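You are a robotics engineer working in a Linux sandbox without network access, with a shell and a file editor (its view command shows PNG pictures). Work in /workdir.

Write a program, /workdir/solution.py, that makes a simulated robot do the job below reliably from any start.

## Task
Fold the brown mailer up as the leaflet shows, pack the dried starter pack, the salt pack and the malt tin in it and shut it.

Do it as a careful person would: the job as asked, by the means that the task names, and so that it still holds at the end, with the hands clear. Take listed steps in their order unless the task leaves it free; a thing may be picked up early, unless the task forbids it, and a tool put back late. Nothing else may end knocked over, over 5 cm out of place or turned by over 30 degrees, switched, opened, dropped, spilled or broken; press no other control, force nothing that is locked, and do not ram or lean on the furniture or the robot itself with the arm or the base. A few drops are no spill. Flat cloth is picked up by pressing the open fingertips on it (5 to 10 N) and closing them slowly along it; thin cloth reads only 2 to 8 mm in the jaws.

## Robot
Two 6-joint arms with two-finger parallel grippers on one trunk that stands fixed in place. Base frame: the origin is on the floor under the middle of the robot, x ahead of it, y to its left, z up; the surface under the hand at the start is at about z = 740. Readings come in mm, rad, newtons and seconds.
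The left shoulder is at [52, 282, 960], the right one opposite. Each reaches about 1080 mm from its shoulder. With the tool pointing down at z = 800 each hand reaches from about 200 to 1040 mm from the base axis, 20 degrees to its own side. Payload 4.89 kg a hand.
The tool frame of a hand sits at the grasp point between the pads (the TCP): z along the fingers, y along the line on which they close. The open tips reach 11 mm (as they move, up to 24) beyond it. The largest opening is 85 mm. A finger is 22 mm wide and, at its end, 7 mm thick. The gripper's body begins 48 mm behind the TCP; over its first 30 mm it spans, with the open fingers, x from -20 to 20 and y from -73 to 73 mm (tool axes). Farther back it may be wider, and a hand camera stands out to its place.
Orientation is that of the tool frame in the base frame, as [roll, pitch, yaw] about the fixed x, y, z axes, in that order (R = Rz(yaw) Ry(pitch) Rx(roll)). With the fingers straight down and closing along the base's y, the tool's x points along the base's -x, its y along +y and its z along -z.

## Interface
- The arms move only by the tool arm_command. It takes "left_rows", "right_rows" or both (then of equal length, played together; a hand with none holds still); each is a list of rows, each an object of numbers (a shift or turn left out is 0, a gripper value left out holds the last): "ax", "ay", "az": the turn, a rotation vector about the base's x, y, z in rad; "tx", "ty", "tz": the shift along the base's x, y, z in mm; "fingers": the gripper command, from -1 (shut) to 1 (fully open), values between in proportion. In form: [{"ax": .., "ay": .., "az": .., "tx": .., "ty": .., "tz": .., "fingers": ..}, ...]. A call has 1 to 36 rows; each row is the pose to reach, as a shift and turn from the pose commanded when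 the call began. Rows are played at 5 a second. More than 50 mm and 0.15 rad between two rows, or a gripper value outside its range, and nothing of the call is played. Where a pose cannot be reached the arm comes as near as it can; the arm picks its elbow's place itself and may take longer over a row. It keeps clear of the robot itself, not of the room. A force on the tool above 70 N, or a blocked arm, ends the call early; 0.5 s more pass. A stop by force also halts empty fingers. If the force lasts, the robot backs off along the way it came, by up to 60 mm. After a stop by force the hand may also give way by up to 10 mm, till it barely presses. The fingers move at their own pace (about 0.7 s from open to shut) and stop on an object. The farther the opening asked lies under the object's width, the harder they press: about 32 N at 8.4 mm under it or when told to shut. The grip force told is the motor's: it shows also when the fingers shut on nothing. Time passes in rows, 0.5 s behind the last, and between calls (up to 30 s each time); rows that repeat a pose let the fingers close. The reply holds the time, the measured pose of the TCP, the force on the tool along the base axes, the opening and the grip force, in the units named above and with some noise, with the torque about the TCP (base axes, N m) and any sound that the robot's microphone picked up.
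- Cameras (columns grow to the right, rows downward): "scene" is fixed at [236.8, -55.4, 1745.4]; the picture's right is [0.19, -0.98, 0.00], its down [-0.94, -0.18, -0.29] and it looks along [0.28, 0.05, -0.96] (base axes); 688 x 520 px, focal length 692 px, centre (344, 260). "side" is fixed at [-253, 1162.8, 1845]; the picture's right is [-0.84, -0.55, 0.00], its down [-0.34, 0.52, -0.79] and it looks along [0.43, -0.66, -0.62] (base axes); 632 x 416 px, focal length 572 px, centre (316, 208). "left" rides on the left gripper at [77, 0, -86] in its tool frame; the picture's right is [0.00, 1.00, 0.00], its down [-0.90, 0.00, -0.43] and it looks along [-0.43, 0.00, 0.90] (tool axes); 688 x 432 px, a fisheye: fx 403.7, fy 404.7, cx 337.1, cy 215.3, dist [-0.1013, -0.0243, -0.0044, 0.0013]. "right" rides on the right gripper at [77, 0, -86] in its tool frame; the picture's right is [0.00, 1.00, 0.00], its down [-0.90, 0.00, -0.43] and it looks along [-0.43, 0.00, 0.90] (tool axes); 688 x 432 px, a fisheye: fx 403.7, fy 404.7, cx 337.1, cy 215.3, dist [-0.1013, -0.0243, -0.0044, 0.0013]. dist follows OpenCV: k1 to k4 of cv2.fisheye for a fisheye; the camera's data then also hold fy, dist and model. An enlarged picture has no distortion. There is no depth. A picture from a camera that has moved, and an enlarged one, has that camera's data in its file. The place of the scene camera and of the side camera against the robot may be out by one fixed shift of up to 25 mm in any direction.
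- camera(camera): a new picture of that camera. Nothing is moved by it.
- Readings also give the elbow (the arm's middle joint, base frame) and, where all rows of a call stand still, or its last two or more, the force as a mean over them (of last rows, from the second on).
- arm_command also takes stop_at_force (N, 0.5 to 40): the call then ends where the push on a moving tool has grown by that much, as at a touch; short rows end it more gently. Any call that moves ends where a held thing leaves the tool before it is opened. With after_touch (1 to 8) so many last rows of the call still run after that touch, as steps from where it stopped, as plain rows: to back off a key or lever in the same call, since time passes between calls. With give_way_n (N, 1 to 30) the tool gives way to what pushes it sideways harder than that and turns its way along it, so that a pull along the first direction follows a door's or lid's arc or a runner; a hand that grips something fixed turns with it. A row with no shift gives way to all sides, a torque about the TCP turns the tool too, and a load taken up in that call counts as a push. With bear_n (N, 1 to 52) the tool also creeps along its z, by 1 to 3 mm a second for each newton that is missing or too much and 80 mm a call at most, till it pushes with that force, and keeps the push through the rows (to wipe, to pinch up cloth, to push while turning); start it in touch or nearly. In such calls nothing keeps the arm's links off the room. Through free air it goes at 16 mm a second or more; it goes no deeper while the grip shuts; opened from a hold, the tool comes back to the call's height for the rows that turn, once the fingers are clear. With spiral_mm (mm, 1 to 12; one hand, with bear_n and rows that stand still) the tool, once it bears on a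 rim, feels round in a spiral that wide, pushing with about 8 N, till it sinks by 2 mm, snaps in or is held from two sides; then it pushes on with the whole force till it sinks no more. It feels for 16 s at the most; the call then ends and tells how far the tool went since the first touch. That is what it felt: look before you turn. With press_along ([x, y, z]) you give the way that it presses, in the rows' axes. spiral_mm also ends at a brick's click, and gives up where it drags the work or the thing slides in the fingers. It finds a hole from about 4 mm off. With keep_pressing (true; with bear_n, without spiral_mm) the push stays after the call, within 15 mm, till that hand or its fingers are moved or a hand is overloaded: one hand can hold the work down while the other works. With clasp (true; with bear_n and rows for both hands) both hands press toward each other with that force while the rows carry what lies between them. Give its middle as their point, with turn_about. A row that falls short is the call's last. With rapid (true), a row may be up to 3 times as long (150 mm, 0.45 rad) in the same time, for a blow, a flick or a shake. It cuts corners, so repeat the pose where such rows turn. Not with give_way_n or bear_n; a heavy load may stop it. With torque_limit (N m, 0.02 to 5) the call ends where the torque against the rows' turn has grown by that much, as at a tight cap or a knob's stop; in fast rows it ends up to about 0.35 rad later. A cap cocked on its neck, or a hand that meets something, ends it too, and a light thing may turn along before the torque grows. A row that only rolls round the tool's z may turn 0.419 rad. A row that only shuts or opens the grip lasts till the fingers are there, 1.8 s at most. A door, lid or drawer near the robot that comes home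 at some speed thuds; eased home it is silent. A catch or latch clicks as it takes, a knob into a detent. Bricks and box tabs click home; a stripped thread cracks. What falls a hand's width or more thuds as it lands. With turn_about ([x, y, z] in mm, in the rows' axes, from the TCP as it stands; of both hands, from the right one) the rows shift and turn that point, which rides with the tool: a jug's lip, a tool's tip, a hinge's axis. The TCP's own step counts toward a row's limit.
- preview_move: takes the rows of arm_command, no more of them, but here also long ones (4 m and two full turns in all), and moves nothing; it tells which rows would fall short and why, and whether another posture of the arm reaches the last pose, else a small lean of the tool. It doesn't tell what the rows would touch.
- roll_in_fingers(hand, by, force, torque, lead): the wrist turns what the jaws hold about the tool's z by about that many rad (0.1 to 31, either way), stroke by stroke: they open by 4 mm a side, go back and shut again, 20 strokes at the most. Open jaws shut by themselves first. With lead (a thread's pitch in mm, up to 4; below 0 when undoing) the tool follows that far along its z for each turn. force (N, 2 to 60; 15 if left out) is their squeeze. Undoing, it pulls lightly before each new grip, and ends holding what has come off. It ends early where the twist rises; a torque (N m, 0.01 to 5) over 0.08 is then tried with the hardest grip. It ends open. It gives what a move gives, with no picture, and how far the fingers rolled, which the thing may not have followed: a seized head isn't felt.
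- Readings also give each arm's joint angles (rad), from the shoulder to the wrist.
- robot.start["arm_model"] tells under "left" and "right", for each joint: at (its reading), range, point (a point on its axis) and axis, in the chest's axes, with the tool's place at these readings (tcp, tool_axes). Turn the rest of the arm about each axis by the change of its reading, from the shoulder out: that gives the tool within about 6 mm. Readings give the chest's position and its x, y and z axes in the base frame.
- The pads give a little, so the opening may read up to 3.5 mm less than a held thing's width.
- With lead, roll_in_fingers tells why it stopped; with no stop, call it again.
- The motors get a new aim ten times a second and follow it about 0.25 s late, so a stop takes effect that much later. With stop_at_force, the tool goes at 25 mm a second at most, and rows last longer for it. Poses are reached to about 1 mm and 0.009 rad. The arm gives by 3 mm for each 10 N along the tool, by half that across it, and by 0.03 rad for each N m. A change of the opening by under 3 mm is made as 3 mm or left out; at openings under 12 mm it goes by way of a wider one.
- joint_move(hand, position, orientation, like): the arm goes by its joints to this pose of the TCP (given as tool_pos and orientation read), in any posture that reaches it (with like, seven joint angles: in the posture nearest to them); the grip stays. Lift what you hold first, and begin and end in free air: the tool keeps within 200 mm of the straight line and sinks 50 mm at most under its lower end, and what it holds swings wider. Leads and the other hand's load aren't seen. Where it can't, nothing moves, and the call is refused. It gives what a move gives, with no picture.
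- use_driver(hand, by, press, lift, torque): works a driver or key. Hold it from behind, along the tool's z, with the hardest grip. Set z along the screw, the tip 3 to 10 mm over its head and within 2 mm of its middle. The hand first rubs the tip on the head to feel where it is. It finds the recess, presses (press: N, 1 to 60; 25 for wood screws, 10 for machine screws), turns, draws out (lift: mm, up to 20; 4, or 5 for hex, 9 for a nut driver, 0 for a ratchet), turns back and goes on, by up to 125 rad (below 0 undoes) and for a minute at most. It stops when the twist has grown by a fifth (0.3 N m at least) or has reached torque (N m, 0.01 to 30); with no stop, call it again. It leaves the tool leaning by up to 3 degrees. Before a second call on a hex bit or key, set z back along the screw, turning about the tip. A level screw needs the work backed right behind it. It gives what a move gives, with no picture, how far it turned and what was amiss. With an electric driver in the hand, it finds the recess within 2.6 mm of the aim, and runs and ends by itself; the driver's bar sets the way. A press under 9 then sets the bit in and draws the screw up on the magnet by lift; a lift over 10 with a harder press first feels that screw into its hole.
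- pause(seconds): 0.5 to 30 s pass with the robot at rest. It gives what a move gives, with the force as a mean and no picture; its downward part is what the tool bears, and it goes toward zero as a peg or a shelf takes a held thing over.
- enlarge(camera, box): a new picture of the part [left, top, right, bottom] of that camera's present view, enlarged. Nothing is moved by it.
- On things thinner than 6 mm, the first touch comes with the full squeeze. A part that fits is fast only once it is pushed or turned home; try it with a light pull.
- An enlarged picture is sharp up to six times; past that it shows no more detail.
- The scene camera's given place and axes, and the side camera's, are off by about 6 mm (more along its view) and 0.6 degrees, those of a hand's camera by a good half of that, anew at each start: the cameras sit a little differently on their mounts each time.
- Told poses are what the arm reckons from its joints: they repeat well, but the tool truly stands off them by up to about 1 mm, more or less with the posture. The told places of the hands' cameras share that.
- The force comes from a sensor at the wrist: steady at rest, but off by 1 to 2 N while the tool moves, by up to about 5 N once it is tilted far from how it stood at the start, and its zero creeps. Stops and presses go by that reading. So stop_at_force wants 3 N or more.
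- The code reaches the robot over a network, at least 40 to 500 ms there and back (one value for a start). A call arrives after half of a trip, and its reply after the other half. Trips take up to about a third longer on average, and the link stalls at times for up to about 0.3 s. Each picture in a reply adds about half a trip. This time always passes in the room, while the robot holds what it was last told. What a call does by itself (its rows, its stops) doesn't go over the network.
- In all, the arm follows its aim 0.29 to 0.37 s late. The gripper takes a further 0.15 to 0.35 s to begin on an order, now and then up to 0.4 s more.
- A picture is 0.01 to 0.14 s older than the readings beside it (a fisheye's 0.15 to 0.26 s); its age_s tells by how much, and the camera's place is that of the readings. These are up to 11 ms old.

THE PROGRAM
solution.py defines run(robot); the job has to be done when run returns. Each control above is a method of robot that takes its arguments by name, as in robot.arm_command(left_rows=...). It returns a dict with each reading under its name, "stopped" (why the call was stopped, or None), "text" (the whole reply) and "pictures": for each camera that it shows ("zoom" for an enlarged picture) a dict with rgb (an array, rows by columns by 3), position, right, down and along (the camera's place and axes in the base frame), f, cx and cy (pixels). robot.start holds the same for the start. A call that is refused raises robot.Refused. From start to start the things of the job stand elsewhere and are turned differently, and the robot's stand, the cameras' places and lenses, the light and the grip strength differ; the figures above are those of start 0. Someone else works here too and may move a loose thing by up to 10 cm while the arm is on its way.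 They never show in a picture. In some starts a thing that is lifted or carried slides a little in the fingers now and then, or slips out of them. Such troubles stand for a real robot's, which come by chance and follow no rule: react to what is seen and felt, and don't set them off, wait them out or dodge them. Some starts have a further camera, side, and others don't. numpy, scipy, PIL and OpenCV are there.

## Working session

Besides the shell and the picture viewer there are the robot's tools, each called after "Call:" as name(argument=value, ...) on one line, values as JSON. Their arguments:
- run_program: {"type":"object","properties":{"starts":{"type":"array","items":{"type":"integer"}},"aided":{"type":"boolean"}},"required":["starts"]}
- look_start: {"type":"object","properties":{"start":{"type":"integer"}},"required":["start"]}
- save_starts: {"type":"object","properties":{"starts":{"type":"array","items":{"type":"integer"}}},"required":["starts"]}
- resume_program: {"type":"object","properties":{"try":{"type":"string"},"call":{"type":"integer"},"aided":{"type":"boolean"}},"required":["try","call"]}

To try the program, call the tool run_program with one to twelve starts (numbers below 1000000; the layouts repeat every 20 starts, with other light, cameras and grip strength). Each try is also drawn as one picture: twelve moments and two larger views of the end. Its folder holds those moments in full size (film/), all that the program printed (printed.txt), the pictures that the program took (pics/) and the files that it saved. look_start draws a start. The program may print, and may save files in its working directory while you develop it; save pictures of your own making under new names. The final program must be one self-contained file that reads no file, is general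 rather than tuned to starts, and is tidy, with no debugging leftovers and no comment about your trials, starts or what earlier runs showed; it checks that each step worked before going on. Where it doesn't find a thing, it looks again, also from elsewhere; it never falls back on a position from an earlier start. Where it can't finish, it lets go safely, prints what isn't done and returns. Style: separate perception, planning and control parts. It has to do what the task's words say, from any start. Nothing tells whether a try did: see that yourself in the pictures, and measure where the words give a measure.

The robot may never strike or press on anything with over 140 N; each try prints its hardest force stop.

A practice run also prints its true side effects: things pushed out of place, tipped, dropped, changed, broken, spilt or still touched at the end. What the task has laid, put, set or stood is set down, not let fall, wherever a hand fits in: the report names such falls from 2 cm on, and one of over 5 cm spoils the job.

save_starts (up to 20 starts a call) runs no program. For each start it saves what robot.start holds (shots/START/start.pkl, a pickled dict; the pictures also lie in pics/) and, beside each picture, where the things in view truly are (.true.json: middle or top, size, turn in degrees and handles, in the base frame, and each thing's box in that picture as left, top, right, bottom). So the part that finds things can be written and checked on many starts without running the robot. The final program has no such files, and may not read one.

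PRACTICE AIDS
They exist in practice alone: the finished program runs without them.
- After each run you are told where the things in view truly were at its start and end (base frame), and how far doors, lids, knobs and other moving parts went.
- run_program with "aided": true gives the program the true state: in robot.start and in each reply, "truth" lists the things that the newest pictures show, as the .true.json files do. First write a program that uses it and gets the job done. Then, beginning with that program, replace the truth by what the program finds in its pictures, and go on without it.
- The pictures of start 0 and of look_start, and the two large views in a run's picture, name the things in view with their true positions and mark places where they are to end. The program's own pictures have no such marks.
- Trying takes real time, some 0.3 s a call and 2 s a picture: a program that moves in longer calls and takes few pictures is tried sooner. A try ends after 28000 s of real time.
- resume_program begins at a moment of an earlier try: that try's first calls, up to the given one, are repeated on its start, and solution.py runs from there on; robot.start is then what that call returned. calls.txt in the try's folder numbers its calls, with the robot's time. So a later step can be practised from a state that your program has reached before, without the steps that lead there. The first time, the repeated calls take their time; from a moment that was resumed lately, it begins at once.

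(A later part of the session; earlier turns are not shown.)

Call:
run_program(starts=[42,59,43,78,37,46,54,45], aided=true)

```text
start 42: the program ran to its end; ended at 833 s after 395 calls; force stops 0; side effects: none; picture: runs/030_start42/film.png
truly, at the start (base frame, mm): brown mailer middle [294.0, 229.0, 741.0], turned -82.0 degrees; dried starter pack middle [270.0, -150.0, 748.0], turned 84.0 degrees; brown mailer inside top [298.0, 230.0, 743.0], turned -82.0 degrees; salt pack middle [517.0, 30.0, 748.0], turned -13.0 degrees; malt tin middle [402.0, -20.0, 748.0], turned 114.0 degrees; brown mailer left lid wing middle [440.0, 356.0, 741.0], turned to 0.0 degrees (shut 90.0, open 0.0); brown mailer tuck flap middle [531.0, 264.0, 741.0], turned to -0.0 degrees (shut 90.0, open 0.0); brown mailer lid middle [455.0, 253.0, 741.0], turned to -0.0 degrees (shut 90.0, open 0.0); brown mailer left back ear middle [358.0, 352.0, 741.0], turned to 0.0 degrees (shut 90.0, open 0.0); lid disc middle [490.0, -260.0, 750.0], turned -90.0 degrees; brown mailer back wall middle [376.0, 241.0, 741.0], turned to -0.0 degrees (shut 90.0, open 0.0); jar seal middle [395.0, -250.0, 745.0], turned -90.0 degrees; brown mailer left outer wall middle [276.0, 352.0, 741.0], turned to -0.0 degrees (shut 90.0, open 0.0); brown mailer left wall top middle [271.0, 385.0, 741.0], turned to -0.0 degrees (shut 90.0, open 0.0); brown mailer left inner wall middle [267.0, 418.0, 741.0], turned to -0.0 degrees (shut 90.0, open 0.0); brown mailer right lid wing middle [470.0, 150.0, 741.0], turned to 0.0 degrees (shut 90.0, open 0.0)
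truly, at the end (base frame, mm): brown mailer middle [416.0, 222.0, 741.0], turned 1.0 degrees; dried starter pack middle [362.0, 219.0, 751.0], turned 89.0 degrees; salt pack middle [420.0, 227.0, 751.0], turned 91.0 degrees; airlock block middle [490.0, -520.0, 750.0], turned -90.0 degrees; yellow t-shirt middle [442.0, 789.0, 766.0], its own corners (two of the hem, then the upper outer ends) [[460.0, 781.0, 741.0], [426.0, 840.0, 741.0], [404.0, 876.0, 745.0], [508.0, 716.0, 741.0]], the middle of its top edge [442.0, 904.0, 741.0], 24% lying open; raisin jar middle [425.0, -390.0, 799.0], turned -90.0 degrees; airlock bell middle [305.0, -440.0, 755.0], turned -90.0 degrees; mill deck middle [440.0, -943.0, 758.0], turned -90.0 degrees; deck rest middle [440.0, -943.0, 746.0], turned -90.0 degrees; notched side panel middle [564.0, -952.0, 783.0], turned -90.0 degrees; plain back panel middle [600.0, -952.0, 783.0], turned -90.0 degrees; leaflet middle [704.0, -390.0, 873.0], turned -90.0 degrees; notched side panel middle [636.0, -952.0, 783.0], turned -90.0 degrees; panel rack middle [600.0, -952.0, 750.0], turned -90.0 degrees; bored bung middle [305.0, -345.0, 749.0], turned -90.0 degrees
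truly, parts that move: brown mailer left lid wing turns from 90 (shut) to 0 (open) degrees: 0 at the start, -1.3 to 156.5 on the way, 89 at the end; brown mailer tuck flap turns from 90 (shut) to 0 (open) degrees: -0 at the start, -0.5 to 108.6 on the way, 89 at the end; brown mailer lid turns from 90 (shut) to 0 (open) degrees: -0 at the start, -2.4 to 90.6 on the way, 90.6 at the end; brown mailer left back ear turns from 90 (shut) to 0 (open) degrees: 0 at the start, -1.1 to 149.9 on the way, 89.5 at the end; brown mailer back wall turns from 90 (shut) to 0 (open) degrees: -0 at the start, -0.1 to 91.3 on the way, 91 at the end; brown mailer left outer wall turns from 90 (shut) to 0 (open) degrees: -0 at the start, -0 to 90.4 on the way, 89.5 at the end; brown mailer left wall top turns from 90 (shut) to 0 (open) degrees: -0 at the start, -0 to 99.5 on the way, 89.8 at the end; brown mailer left inner wall turns from 90 (shut) to 0 (open) degrees: -0 at the start, -0 to 108.9 on the way, 89.5 at the end
The mailer is folded, packed and shut.

start 59: the program ran to its end; ended at 610 s after 281 calls; force stops 0; side effects: none; picture: runs/030_start59/film.png
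truly, at the start (base frame, mm): brown mailer middle [297.0, 175.0, 741.0], turned -90.0 degrees; dried starter pack middle [323.0, -165.0, 748.0], turned 4.0 degrees; brown mailer inside top [301.0, 175.0, 743.0], turned -90.0 degrees; salt pack middle [487.0, -152.0, 748.0], turned -68.0 degrees; malt tin middle [515.0, -10.0, 748.0], turned 152.0 degrees; leaflet middle [743.0, 99.0, 873.0], turned -96.0 degrees; brown mailer tuck flap middle [536.0, 176.0, 741.0], turned to -0.0 degrees (shut 90.0, open 0.0); brown mailer left lid wing middle [459.0, 280.0, 741.0], turned to 0.0 degrees (shut 90.0, open 0.0); brown mailer lid middle [460.0, 175.0, 741.0], turned to -0.0 degrees (shut 90.0, open 0.0); leaflet middle [704.0, -390.0, 873.0], turned -90.0 degrees; lid disc middle [490.0, -260.0, 750.0], turned -90.0 degrees; brown mailer left back ear middle [377.0, 288.0, 741.0], turned to 0.0 degrees (shut 90.0, open 0.0); brown mailer back wall middle [379.0, 175.0, 741.0], turned to -0.0 degrees (shut 90.0, open 0.0); brown mailer right lid wing middle [460.0, 71.0, 741.0], turned to 0.0 degrees (shut 90.0, open 0.0); jar seal middle [395.0, -250.0, 745.0], turned -90.0 degrees; raisin jar middle [425.0, -390.0, 799.0], turned -90.0 degrees
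truly, at the end (base frame, mm): brown mailer middle [464.0, 287.0, 741.0], turned -90.0 degrees; dried starter pack middle [323.0, -165.0, 748.0], turned 4.0 degrees; brown mailer inside top [468.0, 287.0, 743.0], turned -90.0 degrees; salt pack middle [487.0, -152.0, 748.0], turned -68.0 degrees; malt tin middle [515.0, -10.0, 748.0], turned 152.0 degrees; airlock block middle [490.0, -520.0, 750.0], turned -90.0 degrees; yellow t-shirt middle [442.0, 789.0, 766.0], its own corners (two of the hem, then the upper outer ends) [[460.0, 781.0, 741.0], [426.0, 840.0, 741.0], [404.0, 876.0, 745.0], [508.0, 716.0, 741.0]], the middle of its top edge [442.0, 904.0, 741.0], 24% lying open; raisin jar middle [425.0, -390.0, 799.0], turned -90.0 degrees; airlock bell middle [305.0, -440.0, 755.0], turned -90.0 degrees; mill deck middle [440.0, -943.0, 758.0], turned -90.0 degrees; deck rest middle [440.0, -943.0, 746.0], turned -90.0 degrees; notched side panel middle [564.0, -952.0, 783.0], turned -90.0 degrees; plain back panel middle [600.0, -952.0, 783.0], turned -90.0 degrees; leaflet middle [704.0, -390.0, 873.0], turned -90.0 degrees; notched side panel middle [636.0, -952.0, 783.0], turned -90.0 degrees; bored bung middle [305.0, -345.0, 749.0], turned -90.0 degrees
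truly, parts that move: brown mailer tuck flap turns from 90 (shut) to 0 (open) degrees: -0 at the start, -0.9 to 1.5 on the way, -0.2 at the end; brown mailer left lid wing turns from 90 (shut) to 0 (open) degrees: 0 at the start, 0 to 0.5 on the way, 0.3 at the end; brown mailer lid turns from 90 (shut) to 0 (open) degrees: -0 at the start, -0.4 to 12.4 on the way, 1.2 at the end; brown mailer left back ear turns from 90 (shut) to 0 (open) degrees: 0 at the start, -1.1 to 149.8 on the way, 84.6 at the end; brown mailer back wall turns from 90 (shut) to 0 (open) degrees: -0 at the start, -0.2 to 88.6 on the way, 79.9 at the end; brown mailer right lid wing turns from 90 (shut) to 0 (open) degrees: 0 at the start, 0 to 1 on the way, 0.8 at the end; brown mailer right back ear turns from 90 (shut) to 0 (open) degrees: 0 at the start, -3.2 to 150.3 on the way, 85.4 at the end; brown mailer left outer wall turns from 90 (shut) to 0 (open) degrees: -0 at the start, -0 to 90.4 on the way, 43.1 at the end
locking the side walls: the right tab did not click into its slot
locking the side walls: the right inner wall jammed
locking the side walls: the right inner wall jammed
Stopped: the right inner wall jammed. Not done: locking the side walls; packing the three things; folding the lid's flap and wings; shutting the lid.

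start 43: the program ran to its end; ended at 809 s after 388 calls; force stops 0; side effects: none; picture: runs/030_start43/film.png
truly, at the start (base frame, mm): brown mailer middle [460.0, 281.0, 741.0], turned 1.0 degrees; dried starter pack middle [476.0, -79.0, 748.0], turned 37.0 degrees; brown mailer inside top [460.0, 285.0, 743.0], turned 1.0 degrees; salt pack middle [432.0, 39.0, 748.0], turned -177.0 degrees; malt tin middle [509.0, -169.0, 748.0], turned 22.0 degrees; brown mailer back wall middle [459.0, 363.0, 741.0], turned to -0.0 degrees (shut 90.0, open 0.0); brown mailer right back ear middle [572.0, 362.0, 741.0], turned to 0.0 degrees (shut 90.0, open 0.0); brown mailer lid middle [458.0, 443.0, 741.0], turned to -0.0 degrees (shut 90.0, open 0.0); brown mailer right lid wing middle [563.0, 444.0, 741.0], turned to 0.0 degrees (shut 90.0, open 0.0); brown mailer right outer wall middle [584.0, 282.0, 741.0], turned to -0.0 degrees (shut 90.0, open 0.0); brown mailer left back ear middle [347.0, 360.0, 741.0], turned to 0.0 degrees (shut 90.0, open 0.0); brown mailer right wall top middle [618.0, 282.0, 741.0], turned to -0.0 degrees (shut 90.0, open 0.0); brown mailer front wall middle [461.0, 199.0, 741.0], turned to 0.0 degrees (shut 90.0, open 0.0); brown mailer left lid wing middle [354.0, 442.0, 741.0], turned to 0.0 degrees (shut 90.0, open 0.0); brown mailer tuck flap middle [458.0, 520.0, 741.0], turned to -0.0 degrees (shut 90.0, open 0.0); brown mailer left outer wall middle [336.0, 279.0, 741.0], turned to -0.0 degrees (shut 90.0, open 0.0)
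truly, at the end (base frame, mm): brown mailer middle [416.0, 219.0, 741.0], turned 0.0 degrees; dried starter pack middle [364.0, 216.0, 751.0], turned 90.0 degrees; brown mailer inside top [416.0, 223.0, 743.0], turned 0.0 degrees; salt pack middle [422.0, 221.0, 751.0], turned -89.0 degrees; malt tin middle [472.0, 240.0, 751.0], turned 115.0 degrees; airlock block middle [590.0, -520.0, 750.0], turned -90.0 degrees; airlock bell middle [405.0, -440.0, 755.0], turned -90.0 degrees; raisin jar middle [525.0, -390.0, 799.0], turned -90.0 degrees; mill deck middle [540.0, -943.0, 758.0], turned -90.0 degrees; deck rest middle [540.0, -943.0, 746.0], turned -90.0 degrees; bored bung middle [405.0, -345.0, 749.0], turned -90.0 degrees; yellow t-shirt middle [542.0, 789.0, 766.0], its own corners (two of the hem, then the upper outer ends) [[560.0, 781.0, 741.0], [526.0, 840.0, 741.0], [504.0, 876.0, 745.0], [608.0, 716.0, 741.0]], the middle of its top edge [542.0, 904.0, 741.0], 24% lying open
truly, parts that move: brown mailer back wall turns from 90 (shut) to 0 (open) degrees: -0 at the start, -0 to 91.3 on the way, 90.9 at the end; brown mailer right back ear turns from 90 (shut) to 0 (open) degrees: 0 at the start, -3.3 to 150.6 on the way, 89.5 at the end; brown mailer lid turns from 90 (shut) to 0 (open) degrees: -0 at the start, -2.5 to 90.8 on the way, 90.8 at the end; brown mailer right lid wing turns from 90 (shut) to 0 (open) degrees: 0 at the start, 0 to 158.8 on the way, 90.2 at the end; brown mailer right outer wall turns from 90 (shut) to 0 (open) degrees: -0 at the start, -0 to 90.4 on the way, 89.6 at the end; brown mailer left back ear turns from 90 (shut) to 0 (open) degrees: 0 at the start, -1.1 to 148.9 on the way, 89.5 at the end; brown mailer right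 wall top turns from 90 (shut) to 0 (open) degrees: -0 at the start, -0.6 to 95.9 on the way, 85.6 at the end; brown mailer front wall turns from 90 (shut) to 0 (open) degrees: 0 at the start, 0 to 141.2 on the way, 89.3 at the end
The mailer is folded, packed and shut.

start 78: the program ran to its end; ended at 837 s after 376 calls; force stops 0; side effects: none; picture: runs/030_start78/film.png
truly, at the start (base frame, mm): brown mailer middle [449.0, 197.0, 741.0], turned 132.0 degrees; dried starter pack middle [245.0, -171.0, 748.0], turned 161.0 degrees; brown mailer inside top [446.0, 195.0, 743.0], turned 132.0 degrees; salt pack middle [328.0, -99.0, 748.0], turned -178.0 degrees; malt tin middle [502.0, -42.0, 748.0], turned 90.0 degrees; leaflet middle [744.0, 222.0, 873.0], turned -88.0 degrees; lid disc middle [490.0, -260.0, 750.0], turned -90.0 degrees; jar seal middle [395.0, -250.0, 745.0], turned -90.0 degrees; brown mailer left inner wall middle [577.0, 55.0, 741.0], turned to -0.0 degrees (shut 90.0, open 0.0); brown mailer left lid wing middle [398.0, 11.0, 741.0], turned to 0.0 degrees (shut 90.0, open 0.0); brown mailer left back ear middle [464.0, 60.0, 741.0], turned to 0.0 degrees (shut 90.0, open 0.0); brown mailer left wall top middle [555.0, 80.0, 741.0], turned to -0.0 degrees (shut 90.0, open 0.0); leaflet middle [704.0, -390.0, 873.0], turned -90.0 degrees; raisin jar middle [425.0, -390.0, 799.0], turned -90.0 degrees; brown mailer left outer wall middle [532.0, 105.0, 741.0], turned to -0.0 degrees (shut 90.0, open 0.0); brown mailer left front ear middle [584.0, 168.0, 741.0], turned to -0.0 degrees (shut 90.0, open 0.0)
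truly, at the end (base frame, mm): brown mailer middle [455.0, 219.0, 741.0], turned 1.0 degrees; dried starter pack middle [401.0, 218.0, 751.0], turned -91.0 degrees; brown mailer inside top [455.0, 223.0, 743.0], turned 1.0 degrees; salt pack middle [460.0, 223.0, 751.0], turned -89.0 degrees; malt tin middle [510.0, 244.0, 751.0], turned -178.0 degrees; airlock block middle [490.0, -520.0, 750.0], turned -90.0 degrees; yellow t-shirt middle [442.0, 789.0, 766.0], its own corners (two of the hem, then the upper outer ends) [[460.0, 781.0, 741.0], [426.0, 840.0, 741.0], [404.0, 876.0, 745.0], [508.0, 716.0, 741.0]], the middle of its top edge [442.0, 904.0, 741.0], 24% lying open; raisin jar middle [425.0, -390.0, 799.0], turned -90.0 degrees; airlock bell middle [305.0, -440.0, 755.0], turned -90.0 degrees; mill deck middle [440.0, -943.0, 758.0], turned -90.0 degrees; deck rest middle [440.0, -943.0, 746.0], turned -90.0 degrees; notched side panel middle [564.0, -952.0, 783.0], turned -90.0 degrees; plain back panel middle [600.0, -952.0, 783.0], turned -90.0 degrees; leaflet middle [704.0, -390.0, 873.0], turned -90.0 degrees; notched side panel middle [636.0, -952.0, 783.0], turned -90.0 degrees; bored bung middle [305.0, -345.0, 749.0], turned -90.0 degrees
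truly, parts that move: brown mailer left inner wall turns from 90 (shut) to 0 (open) degrees: -0 at the start, -0 to 109.9 on the way, 89.8 at the end; brown mailer left lid wing turns from 90 (shut) to 0 (open) degrees: 0 at the start, -1.3 to 157 on the way, 89.7 at the end; brown mailer left back ear turns from 90 (shut) to 0 (open) degrees: 0 at the start, -1.1 to 149.7 on the way, 89.5 at the end; brown mailer left wall top turns from 90 (shut) to 0 (open) degrees: -0 at the start, -0 to 99.5 on the way, 89.6 at the end; brown mailer left outer wall turns from 90 (shut) to 0 (open) degrees: -0 at the start, -0 to 90.4 on the way, 89.5 at the end; brown mailer left front ear turns from 90 (shut) to 0 (open) degrees: -0 at the start, -11 to 158.4 on the way, 89.4 at the end; brown mailer right outer wall turns from 90 (shut) to 0 (open) degrees: -0 at the start, -0 to 90.4 on the way, 89.6 at the end; brown mailer front wall turns from 90 (shut) to 0 (open) degrees: 0 at the start, 0 to 141.7 on the way, 89.3 at the end
The mailer is folded, packed and shut.

start 37: the program ran to its end; ended at 1002 s after 406 calls; force stops 0; side effects: none; picture: runs/030_start37/film.png
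truly, at the start (base frame, mm): brown mailer middle [352.0, 225.0, 741.0], turned -91.0 degrees; dried starter pack middle [280.0, -66.0, 748.0], turned -133.0 degrees; brown mailer inside top [356.0, 225.0, 743.0], turned -91.0 degrees; salt pack middle [403.0, -46.0, 748.0], turned -62.0 degrees; malt tin middle [516.0, -57.0, 748.0], turned 0.0 degrees; brown mailer left lid wing middle [516.0, 326.0, 741.0], turned to 0.0 degrees (shut 90.0, open 0.0); lid disc middle [490.0, -210.0, 750.0], turned -90.0 degrees; brown mailer left back ear middle [434.0, 336.0, 741.0], turned to 0.0 degrees (shut 90.0, open 0.0); brown mailer left inner wall middle [355.0, 416.0, 741.0], turned to -0.0 degrees (shut 90.0, open 0.0); leaflet middle [704.0, -340.0, 873.0], turned -90.0 degrees; jar seal middle [395.0, -200.0, 745.0], turned -90.0 degrees; leaflet middle [756.0, 227.0, 873.0], turned -91.0 degrees; brown mailer left wall top middle [355.0, 383.0, 741.0], turned to -0.0 degrees (shut 90.0, open 0.0); raisin jar middle [425.0, -340.0, 799.0], turned -90.0 degrees; brown mailer left outer wall middle [354.0, 349.0, 741.0], turned to -0.0 degrees (shut 90.0, open 0.0); brown mailer tuck flap middle [591.0, 220.0, 741.0], turned to -0.0 degrees (shut 90.0, open 0.0)
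truly, at the end (base frame, mm): brown mailer middle [417.0, 221.0, 741.0], turned 0.0 degrees; brown mailer inside top [417.0, 225.0, 743.0], turned 0.0 degrees; salt pack middle [423.0, 224.0, 751.0], turned 90.0 degrees; malt tin middle [475.0, 243.0, 751.0], turned 93.0 degrees; airlock block middle [490.0, -470.0, 750.0], turned -90.0 degrees; mill deck middle [440.0, -893.0, 758.0], turned -90.0 degrees; yellow t-shirt middle [442.0, 839.0, 766.0], its own corners (two of the hem, then the upper outer ends) [[460.0, 831.0, 741.0], [426.0, 890.0, 741.0], [404.0, 926.0, 745.0], [508.0, 766.0, 741.0]], the middle of its top edge [442.0, 954.0, 741.0], 24% lying open; notched side panel middle [564.0, -902.0, 783.0], turned -90.0 degrees; plain back panel middle [600.0, -902.0, 783.0], turned -90.0 degrees; raisin jar middle [425.0, -344.0, 799.0], turned -91.0 degrees; notched side panel middle [636.0, -902.0, 783.0], turned -90.0 degrees; airlock bell middle [305.0, -390.0, 755.0], turned -90.0 degrees; panel rack middle [600.0, -902.0, 750.0], turned -90.0 degrees
truly, parts that move: brown mailer left lid wing turns from 90 (shut) to 0 (open) degrees: 0 at the start, -1.3 to 157.2 on the way, 90.1 at the end; brown mailer left back ear turns from 90 (shut) to 0 (open) degrees: 0 at the start, -1.1 to 149.2 on the way, 89.5 at the end; brown mailer left inner wall turns from 90 (shut) to 0 (open) degrees: -0 at the start, -0 to 109.7 on the way, 95.2 at the end; brown mailer left wall top turns from 90 (shut) to 0 (open) degrees: -0 at the start, -0 to 99.4 on the way, 84.1 at the end; brown mailer left outer wall turns from 90 (shut) to 0 (open) degrees: -0 at the start, -0 to 90.4 on the way, 89.6 at the end; brown mailer tuck flap turns from 90 (shut) to 0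 (open) degrees: -0 at the start, -0.3 to 107.6 on the way, 88.1 at the end; brown mailer right lid wing turns from 90 (shut) to 0 (open) degrees: 0 at the start, 0 to 158.7 on the way, 90.9 at the end; brown mailer right inner wall turns from 90 (shut) to 0 (open) degrees: -0 at the start, -0 to 101.7 on the way, 93.8 at the end
raising the outer side walls: the right hand was stopped: stopped in row 4 (right hand): the arm was blocked (forearm on something outside); the commanded pose is now the measured one
The mailer is folded, packed and shut.

start 46: the program ran to its end; ended at 54 s after 23 calls; force stops 0; side effects: none; picture: runs/030_start46/film.png
truly, at the start (base frame, mm): brown mailer middle [461.0, 383.0, 741.0], turned -62.0 degrees; dried starter pack middle [340.0, 76.0, 748.0], turned 114.0 degrees; brown mailer inside top [465.0, 385.0, 743.0], turned -62.0 degrees; salt pack middle [504.0, -16.0, 748.0], turned 157.0 degrees; malt tin middle [607.0, -55.0, 748.0], turned -163.0 degrees; brown mailer left lid wing middle [555.0, 552.0, 741.0], turned to 0.0 degrees (shut 90.0, open 0.0); brown mailer lid middle [604.0, 460.0, 741.0], turned to -0.0 degrees (shut 90.0, open 0.0); brown mailer tuck flap middle [672.0, 496.0, 741.0], turned to -0.0 degrees (shut 90.0, open 0.0); brown mailer back wall middle [533.0, 422.0, 741.0], turned to -0.0 degrees (shut 90.0, open 0.0); brown mailer left back ear middle [479.0, 520.0, 741.0], turned to 0.0 degrees (shut 90.0, open 0.0); brown mailer right lid wing middle [654.0, 368.0, 741.0], turned to 0.0 degrees (shut 90.0, open 0.0); brown mailer left outer wall middle [402.0, 492.0, 741.0], turned to -0.0 degrees (shut 90.0, open 0.0); brown mailer right back ear middle [585.0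, 322.0, 741.0], turned to 0.0 degrees (shut 90.0, open 0.0); brown mailer left wall top middle [386.0, 522.0, 741.0], turned to -0.0 degrees (shut 90.0, open 0.0); brown mailer left inner wall middle [371.0, 551.0, 741.0], turned to -0.0 degrees (shut 90.0, open 0.0); brown mailer right inner wall middle [551.0, 215.0, 741.0], turned to -0.0 degrees (shut 90.0, open 0.0)
truly, at the end (base frame, mm): brown mailer middle [461.0, 383.0, 741.0], turned -62.0 degrees; dried starter pack middle [340.0, 76.0, 748.0], turned 114.0 degrees; brown mailer inside top [465.0, 385.0, 743.0], turned -62.0 degrees; salt pack middle [504.0, -16.0, 748.0], turned 157.0 degrees; malt tin middle [607.0, -55.0, 748.0], turned -163.0 degrees; mill deck middle [540.0, -893.0, 758.0], turned -90.0 degrees; airlock block middle [590.0, -470.0, 750.0], turned -90.0 degrees; airlock bell middle [405.0, -390.0, 755.0], turned -90.0 degrees; brown mailer left inner wall middle [371.0, 551.0, 741.0], turned to -0.0 degrees (shut 90.0, open 0.0); raisin jar middle [525.0, -340.0, 799.0], turned -90.0 degrees; notched side panel middle [664.0, -902.0, 783.0], turned -90.0 degrees; brown mailer left wall top middle [386.0, 522.0, 741.0], turned to -0.0 degrees (shut 90.0, open 0.0); yellow t-shirt middle [542.0, 839.0, 766.0], its own corners (two of the hem, then the upper outer ends) [[560.0, 831.0, 741.0], [526.0, 890.0, 741.0], [504.0, 926.0, 745.0], [608.0, 766.0, 741.0]], the middle of its top edge [542.0, 954.0, 741.0], 24% lying open; plain back panel middle [700.0, -902.0, 783.0], turned -90.0 degrees
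truly, parts that move: brown mailer left lid wing turns from 90 (shut) to 0 (open) degrees: 0 at the start, 0 to 0 on the way, 0 at the end; brown mailer lid turns from 90 (shut) to 0 (open) degrees: -0 at the start, -0 to -0 on the way, -0 at the end; brown mailer tuck flap turns from 90 (shut) to 0 (open) degrees: -0 at the start, -0 to -0 on the way, -0 at the end; brown mailer back wall turns from 90 (shut) to 0 (open) degrees: -0 at the start, -0 to -0 on the way, -0 at the end; brown mailer left back ear turns from 90 (shut) to 0 (open) degrees: 0 at the start, 0 to 0 on the way, 0 at the end; brown mailer right lid wing turns from 90 (shut) to 0 (open) degrees: 0 at the start, 0 to 0 on the way, 0 at the end; brown mailer left outer wall turns from 90 (shut) to 0 (open) degrees: -0 at the start, -0 to -0 on the way, -0 at the end; brown mailer right back ear turns from 90 (shut) to 0 (open) degrees: 0 at the start, 0 to 0 on the way, 0 at the end
finding the blank and the things: the mailer is not where it was expected
finding the blank and the things: the mailer is not where it was expected
finding the blank and the things: the mailer is not where it was expected
Stopped: the mailer is not where it was expected. Not done: finding the blank and the things; raising the front and back walls; folding in the ears; raising the outer side walls; locking the side walls; packing the three things; folding the lid's flap and wings; shutting the lid.

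start 54: the program ran to its end; ended at 877 s after 396 calls; force stops 1, the hardest at 70 N; side effects: none; picture: runs/030_start54/film.png
truly, at the start (base frame, mm): brown mailer middle [492.0, 61.0, 741.0], turned -103.0 degrees; dried starter pack middle [350.0, -181.0, 748.0], turned -8.0 degrees; brown mailer inside top [496.0, 61.0, 743.0], turned -103.0 degrees; salt pack middle [361.0, -266.0, 748.0], turned 61.0 degrees; malt tin middle [685.0, -149.0, 748.0], turned -5.0 degrees; brown mailer left back ear middle [595.0, 154.0, 741.0], turned to 0.0 degrees (shut 90.0, open 0.0); brown mailer left lid wing middle [673.0, 128.0, 741.0], turned to 0.0 degrees (shut 90.0, open 0.0); raisin jar middle [525.0, -490.0, 799.0], turned -90.0 degrees; brown mailer left outer wall middle [519.0, 183.0, 741.0], turned to -0.0 degrees (shut 90.0, open 0.0); brown mailer left wall top middle [526.0, 216.0, 741.0], turned to -0.0 degrees (shut 90.0, open 0.0); brown mailer left inner wall middle [533.0, 248.0, 741.0], turned to -0.0 degrees (shut 90.0, open 0.0); leaflet middle [858.0, 91.0, 873.0], turned -90.0 degrees; lid disc middle [590.0, -360.0, 750.0], turned -90.0 degrees; brown mailer back wall middle [572.0, 44.0, 741.0], turned to -0.0 degrees (shut 90.0, open 0.0); brown mailer lid middle [650.0, 26.0, 741.0], turned to -0.0 degrees (shut 90.0, open 0.0); jar seal middle [495.0, -350.0, 745.0], turned -90.0 degrees
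truly, at the end (base frame, mm): brown mailer middle [442.0, 220.0, 741.0], turned 0.0 degrees; dried starter pack middle [387.0, 221.0, 751.0], turned 87.0 degrees; brown mailer inside top [442.0, 224.0, 743.0], turned 0.0 degrees; salt pack middle [447.0, 222.0, 751.0], turned 89.0 degrees; malt tin middle [498.0, 242.0, 751.0], turned 84.0 degrees; airlock bell middle [405.0, -540.0, 755.0], turned -90.0 degrees; raisin jar middle [525.0, -490.0, 799.0], turned -90.0 degrees; airlock block middle [590.0, -620.0, 750.0], turned -90.0 degrees; bored bung middle [405.0, -445.0, 749.0], turned -90.0 degrees; stoneware weight middle [405.0, -360.0, 752.0], turned -90.0 degrees; jar seal middle [495.0, -350.0, 745.0], turned -90.0 degrees; yellow t-shirt middle [542.0, 689.0, 766.0], its own corners (two of the hem, then the upper outer ends) [[560.0, 682.0, 741.0], [526.0, 740.0, 741.0], [504.0, 776.0, 745.0], [608.0, 616.0, 741.0]], the middle of its top edge [541.0, 804.0, 741.0], 24% lying open; lid disc middle [590.0, -360.0, 750.0], turned -90.0 degrees
truly, parts that move: brown mailer left back ear turns from 90 (shut) to 0 (open) degrees: 0 at the start, -1.2 to 148.3 on the way, 89.5 at the end; brown mailer left lid wing turns from 90 (shut) to 0 (open) degrees: 0 at the start, -1.3 to 157.8 on the way, 89.9 at the end; brown mailer left outer wall turns from 90 (shut) to 0 (open) degrees: -0 at the start, -0.1 to 90.4 on the way, 89.5 at the end; brown mailer left wall top turns from 90 (shut) to 0 (open) degrees: -0 at the start, -0 to 99.6 on the way, 90.3 at the end; brown mailer left inner wall turns from 90 (shut) to 0 (open) degrees: -0 at the start, -0 to 109.3 on the way, 89.1 at the end; brown mailer back wall turns from 90 (shut) to 0 (open) degrees: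 -0 at the start, -0.1 to 91.3 on the way, 90.9 at the end; brown mailer lid turns from 90 (shut) to 0 (open) degrees: -0 at the start, -2.5 to 91.3 on the way, 91.3 at the end; brown mailer right inner wall turns from 90 (shut) to 0 (open) degrees: -0 at the start, -0 to 101.3 on the way, 96.9 at the end
raising the front and back walls: the left hand was stopped: stopped in row 2 (right hand): the force on the tool passed its limit at 70 N (the readings are from after the stop); the commanded pose is now the measured one
The mailer is folded, packed and shut.

start 45: the program ran to its end; ended at 914 s after 420 calls; force stops 0; side effects: none; picture: runs/030_start45/film.png
truly, at the start (base frame, mm): brown mailer middle [415.0, 243.0, 741.0], turned -15.0 degrees; dried starter pack middle [334.0, -53.0, 748.0], turned 18.0 degrees; brown mailer inside top [416.0, 247.0, 743.0], turned -15.0 degrees; salt pack middle [523.0, -31.0, 748.0], turned 23.0 degrees; malt tin middle [300.0, 48.0, 748.0], turned 123.0 degrees; brown mailer tuck flap middle [475.0, 475.0, 741.0], turned to -0.0 degrees (shut 90.0, open 0.0); brown mailer lid middle [456.0, 401.0, 741.0], turned to -0.0 degrees (shut 90.0, open 0.0); brown mailer right lid wing middle [557.0, 374.0, 741.0], turned to 0.0 degrees (shut 90.0, open 0.0); brown mailer left lid wing middle [355.0, 427.0, 741.0], turned to 0.0 degrees (shut 90.0, open 0.0); brown mailer back wall middle [436.0, 323.0, 741.0], turned to -0.0 degrees (shut 90.0, open 0.0); brown mailer right front ear middle [504.0, 137.0, 741.0], turned to -0.0 degrees (shut 90.0, open 0.0); lid disc middle [540.0, -210.0, 750.0], turned -90.0 degrees; brown mailer right back ear middle [544.0, 293.0, 741.0], turned to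 0.0 degrees (shut 90.0, open 0.0); brown mailer left back ear middle [327.0, 350.0, 741.0], turned to 0.0 degrees (shut 90.0, open 0.0); jar seal middle [445.0, -200.0, 745.0], turned -90.0 degrees; brown mailer right inner wall middle [600.0, 195.0, 741.0], turned to -0.0 degrees (shut 90.0, open 0.0)
truly, at the end (base frame, mm): brown mailer middle [456.0, 218.0, 741.0], turned 1.0 degrees; dried starter pack middle [401.0, 214.0, 751.0], turned 89.0 degrees; brown mailer inside top [456.0, 222.0, 743.0], turned 1.0 degrees; salt pack middle [461.0, 223.0, 751.0], turned 92.0 degrees; malt tin middle [510.0, 242.0, 751.0], turned -145.0 degrees; airlock block middle [540.0, -470.0, 750.0], turned -90.0 degrees; mill deck middle [490.0, -893.0, 758.0], turned -90.0 degrees; airlock bell middle [355.0, -390.0, 755.0], turned -90.0 degrees; notched side panel middle [614.0, -902.0, 783.0], turned -90.0 degrees; raisin jar middle [470.0, -346.0, 799.0], turned -84.0 degrees; yellow t-shirt middle [492.0, 839.0, 766.0], its own corners (two of the hem, then the upper outer ends) [[510.0, 831.0, 741.0], [476.0, 890.0, 741.0], [454.0, 926.0, 745.0], [558.0, 766.0, 741.0]], the middle of its top edge [492.0, 954.0, 741.0], 24% lying open; plain back panel middle [650.0, -902.0, 783.0], turned -90.0 degrees; notched side panel middle [686.0, -902.0, 783.0], turned -90.0 degrees; panel rack middle [650.0, -902.0, 750.0], turned -90.0 degrees
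truly, parts that move: brown mailer tuck flap turns from 90 (shut) to 0 (open) degrees: -0 at the start, -0.8 to 108.4 on the way, 89 at the end; brown mailer lid turns from 90 (shut) to 0 (open) degrees: -0 at the start, -2.6 to 90.6 on the way, 90.6 at the end; brown mailer right lid wing turns from 90 (shut) to 0 (open) degrees: 0 at the start, 0 to 158.6 on the way, 90.9 at the end; brown mailer left lid wing turns from 90 (shut) to 0 (open) degrees: 0 at the start, -1.4 to 158.6 on the way, 90.7 at the end; brown mailer back wall turns from 90 (shut) to 0 (open) degrees: -0 at the start, -0.1 to 91.3 on the way, 90.9 at the end; brown mailer right front ear turns from 90 (shut) to 0 (open) degrees: -0 at the start, -11.5 to 156.6 on the way, 89.5 at the end; brown mailer right back ear turns from 90 (shut) to 0 (open) degrees: 0 at the start, -3.4 to 149.2 on the way, 89.5 at the end; brown mailer left back ear turns from 90 (shut) to 0 (open) degrees: 0 at the start, -1.1 to 149.1 on the way, 89.5 at the end
folding in the ears: the right hand was stopped: stopped in row 5 (right hand): the arm was blocked (forearm on something outside); the commanded pose is now the measured one
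packing the three things: the thing was not where the fingers closed
The mailer is folded, packed and shut.
```

```bash
cd /workdir; cat /tmp/bash_jobs.1000/fec46df4df69/stdout | tail -5| cut -c1-200; cat /tmp/dry/out19.txt | cut -c1-200; for s in 46 59; do echo == $s; cut -c1-220 runs/030_start$s/log.txt | sed -E 's/sc [0-9.,]*$//'; done
```

```text
The mailer is folded, packed and shut.
19 sim 708 real 207 {} [array([-48.,   5.,  10.]), array([ 7.,  6., 10.]), array([58., 26., 10.])]
== 46
   6 t 14 !! gauge the mailer is not where it was expected err(-0.9 -16.5 -1.1) sc 0.93,-0.22
  14 t 30 !! gauge the mailer is not where it was expected err(-0.9 -16.5 -1.1) 
  22 t 47 !! gauge the mailer is not where it was expected err(-0.9 -16.5 -1.1) 
  23 t 54 end err(-0.9 -16.5 -1.0) 
== 59
  21 t 47 map edge 188 back 648 {'malt': ['515 -10 -90'], 'drie': ['325 -165 -90'], 'salt': ['490 -152 -160']} 
  21 t 47 gauged 298 175 -89 err(0.3 0.8 0.6) [[7.8, -6.1, 2.4, 0.0, 0.2, -0.4], [0.5, -0.8, -0.7, 0.1, -0.0, 0.3], [-2.7, 0.5, -7.8, -0.0, -0.1, -0.3]] 
  25 t 58   hold_down right err(0.1 0.5 0.3) R[ 6.9 -5.1 28.2] w0.0  
  26 t 59   drag  err(0.8 -49.3 -0.2) R[  1.2 -12.2  27.9] w0.0  
  30 t 68 look 348 176 -89 L2095 err(-0.1 0.3 -0.1) 
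  30 t 68 plan right 60 [ 1.7 -4.7 -8.7] 
  34 t 78   hold_down left err(-0.2 0.5 0.2) L[-5.1 -1.7 41.4] w0.0  
  35 t 78 look 348 176 -89 L1805 err(-0.3 0.4 0.2) 
  47 t103   prise_front_wall right err(-1.2 -1.8 -0.9) fw=56 L[-3.   2.8 42.1] w0.0  
  54 t120 look 351 175 -88 L1955 err(-0.3 0.7 -0.2) 
  57 t120 map edge 188 back 648 {'malt': ['515 -10 -90'], 'drie': ['325 -165 -90'], 'salt': ['488 -152 -155']} 
  57 t120 station walls 336 214 -90 
  57 t120 plan slide right 3 of 3 336 214 -90 
  62 t136   carry right err(-0.7 0.3 0.3) fw=84 R[ 0.2  0.7 -0.4] w2.8  
  64 t138   slide right err(-0.1 0.9 0.0) fw=56  
  68 t146 look 335 214 -90 L1960 err(0.2 0.2 0.3) 
  78 t167   hold_front right err(0.5 -4.1 0.6) fw=81 R[0.7 2.  0.4] w5.2  
  81 t193     > stopped in row 8 (right hand): the held thing left the tool; the commanded pose is now the measured one 
  82 t194   fold_front_wall  err(-0.9 -0.7 0.3) fw=87 R[0.3 2.3 0.1] w2.8  
  84 t194 look 336 213 -90 L2960 err(-0.1 0.2 0.1) 
  84 t194   hold_front right err(-0.1 0.2 0.1) R[0.3 2.3 0.1] w2.8  
  88 t204   scoop left err(0.2 1.0 0.1) tilt6 fw=93 R[ 0.4  1.2 -0.4] w2.8  
  95 t213   hold_down right err(-0.1 0.3 0.4) fw=80 bw=8 lid=6 R[10.4 -0.8 25.4] w0.0  
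 101 t225   hold_down right err(-1.1 2.1 0.9) lid=1 bw=37 R[ 4.9 -2.2 21. ] w73.2  
 108 t261   fold_back_wall  err(-1.1 1.9 1.0)  
 111 t261 look 334 212 -91 L3875 err(-0.3 -0.0 0.1) 
 111 t261 station sides 472 286 -90 
 114 t261 look 334 212 -91 L3965 err(-0.4 -0.1 0.2) 
 121 t277   hold_front right err(-1.3 0.3 -0.5) fw=88 bw=76 R[1.8 0.8 5.4] w2.8  
 123 t277 look 334 211 -90 L2290 err(-0.3 0.1 -0.1) 
 125 t284   carry right err(-1.0 0.3 0.2) R[0.6 0.5 0.9] w2.8  
 128 t288 look 472 286 -90 L1960 err(-0.7 0.8 -0.1) bw=73 
 132 t302   fold_ear left err(-0.7 0.2 -0.2) lbe=85 R[2.1 1.1 3.7] w2.8  
 136 t313   fold_ear left err(0.0 1.0 -0.3) lfe=89 R[1.  0.6 1. ] w2.8  
 139 t315 look 472 287 -90 L1995 err(-0.8 0.9 -0.1) 
 145 t322 look 472 287 -90 L4030 err(-0.6 0.7 -0.1) 
 152 t337   hold_front left err(-0.0 -0.0 0.1) L[0.6 0.1 5.1] w2.8  
 154 t337 look 472 287 -90 L2295 err(-0.6 0.6 0.1) 
 158 t352   fold_ear right err(-0.3 0.6 -0.0) rbe=85 L[-0.   1.1  5.7] w2.8  
 162 t363   fold_ear right err(-0.3 0.6 -0.0) rfe=89 L[-0.4  2.2  4.1] w2.8  
 165 t365 look 473 287 -90 L1985 err(-0.4 0.7 -0.2) 
 169 t375   scoop right err(-0.5 0.2 -0.1) riw=6 rwt=7 row=13 L[-2.   0.2  4.6] w2.8  
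 172 t385   raise_side right err(-1.1 -0.3 -0.1) riw=1 L[-0.7  0.8  3.9] w2.8  
 174 t385 look 473 287 -90 L1540 err(-1.0 0.5 0.1) 
 180 t392 look 473 288 -90 L3680 err(-1.6 0.0 0.1) rwt=1 row=44 
 186 t405   hold_front right err(-2.0 -0.3 0.0) R[2.  0.7 4.3] w2.8  
 188 t405 look 474 287 -90 L2205 err(-1.1 0.5 -0.0) 
 192 t415   scoop left err(-0.9 -0.0 -0.0) liw=6 lwt=7 low=13 R[0.8 0.8 3.8] w2.8  
 195 t424   raise_side left err(-0.8 0.5 -0.2) liw=1 R[-0.3  1.7  4.1] w2.8  
 197 t424 look 474 287 -90 L1485 err(-0.8 0.9 -0.1) 
 203 t430 look 473 287 -90 L3525 err(-0.7 0.2 0.1) lwt=1 low=44 
 210 t444   hold_back left err(0.4 1.6 -0.1) bw=88 L[-0.7  2.5  6.8] w2.8  
 212 t444 look 472 288 -90 L2375 err(-1.0 -0.2 -0.1) 
 215 t456   roll right err(-0.9 0.4 0.0) rwt=82 row=88 riw=70 rbe=89 fw=82 L[-0.4  2.3  6.5] w2.8 R[-1.   0.3  0.7] w52.4  
 224 t486 !! seat the right tab did not click into its slot err(-0.2 -0.5 -0.1) riw=102 rwt=67 L[-2.1  1.9  7. ] w2.8 R[-0.3  0.2 -0.4] w26.0 
 233 t504 look 471 289 -90 L1660 err(-0.9 -0.3 -0.0) 
 238 t515 look 471 289 -90 L3260 err(-1.0 -0.1 0.0) rwt=42 riw=66 row=52 rfe=86 rbe=85 [rwt~0/42] [riw~2/66] [row~68/52] 
 244 t527   hold_back left err(-0.9 -0.3 -0.0) L[0.2 2.  5.7] w2.8  
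 246 t527 look 471 289 -90 L1890 err(-1.0 -0.1 -0.3) 
 248 t539 !! roll the right inner wall jammed err(-4.0 0.4 -1.2) riw=94 rwt=20 row=81 rfe=135 rbe=88 fw=88 L[7.9 2.  4.8] w3.2 
 249 t540     > stopped in row 3 (right hand): the held thing left the tool; the commanded pose is now the measured one 
 257 t558 look 467 288 -90 L1685 err(-1.4 -0.8 0.2) 
 262 t568 look 467 288 -90 L3240 err(-1.1 -0.5 0.0) rwt=36 riw=66 row=52 rfe=89 [rwt~0/36] [riw~3/66] [row~67/52] 
 268 t580   hold_back left err(-0.4 0.1 0.2) fw=81 L[-1.3  3.   3.6] w2.8  
 270 t580 look 467 289 -90 L1730 err(-0.6 -0.4 -0.2) 
 272 t592 !! roll the right inner wall jammed err(-4.3 0.6 -1.1) riw=94 rwt=20 row=82 rfe=137 fw=88 L[8.2 1.5 3.1] w3.2 
 273 t593     > stopped in row 3 (right hand): the held thing left the tool; the commanded pose is now the measured one 
 281 t610 look 464 288 -90 L1690 err(-1.3 -0.2 -0.3) 
 281 t610 end err(-1.3 -0.2 -0.3) 
```

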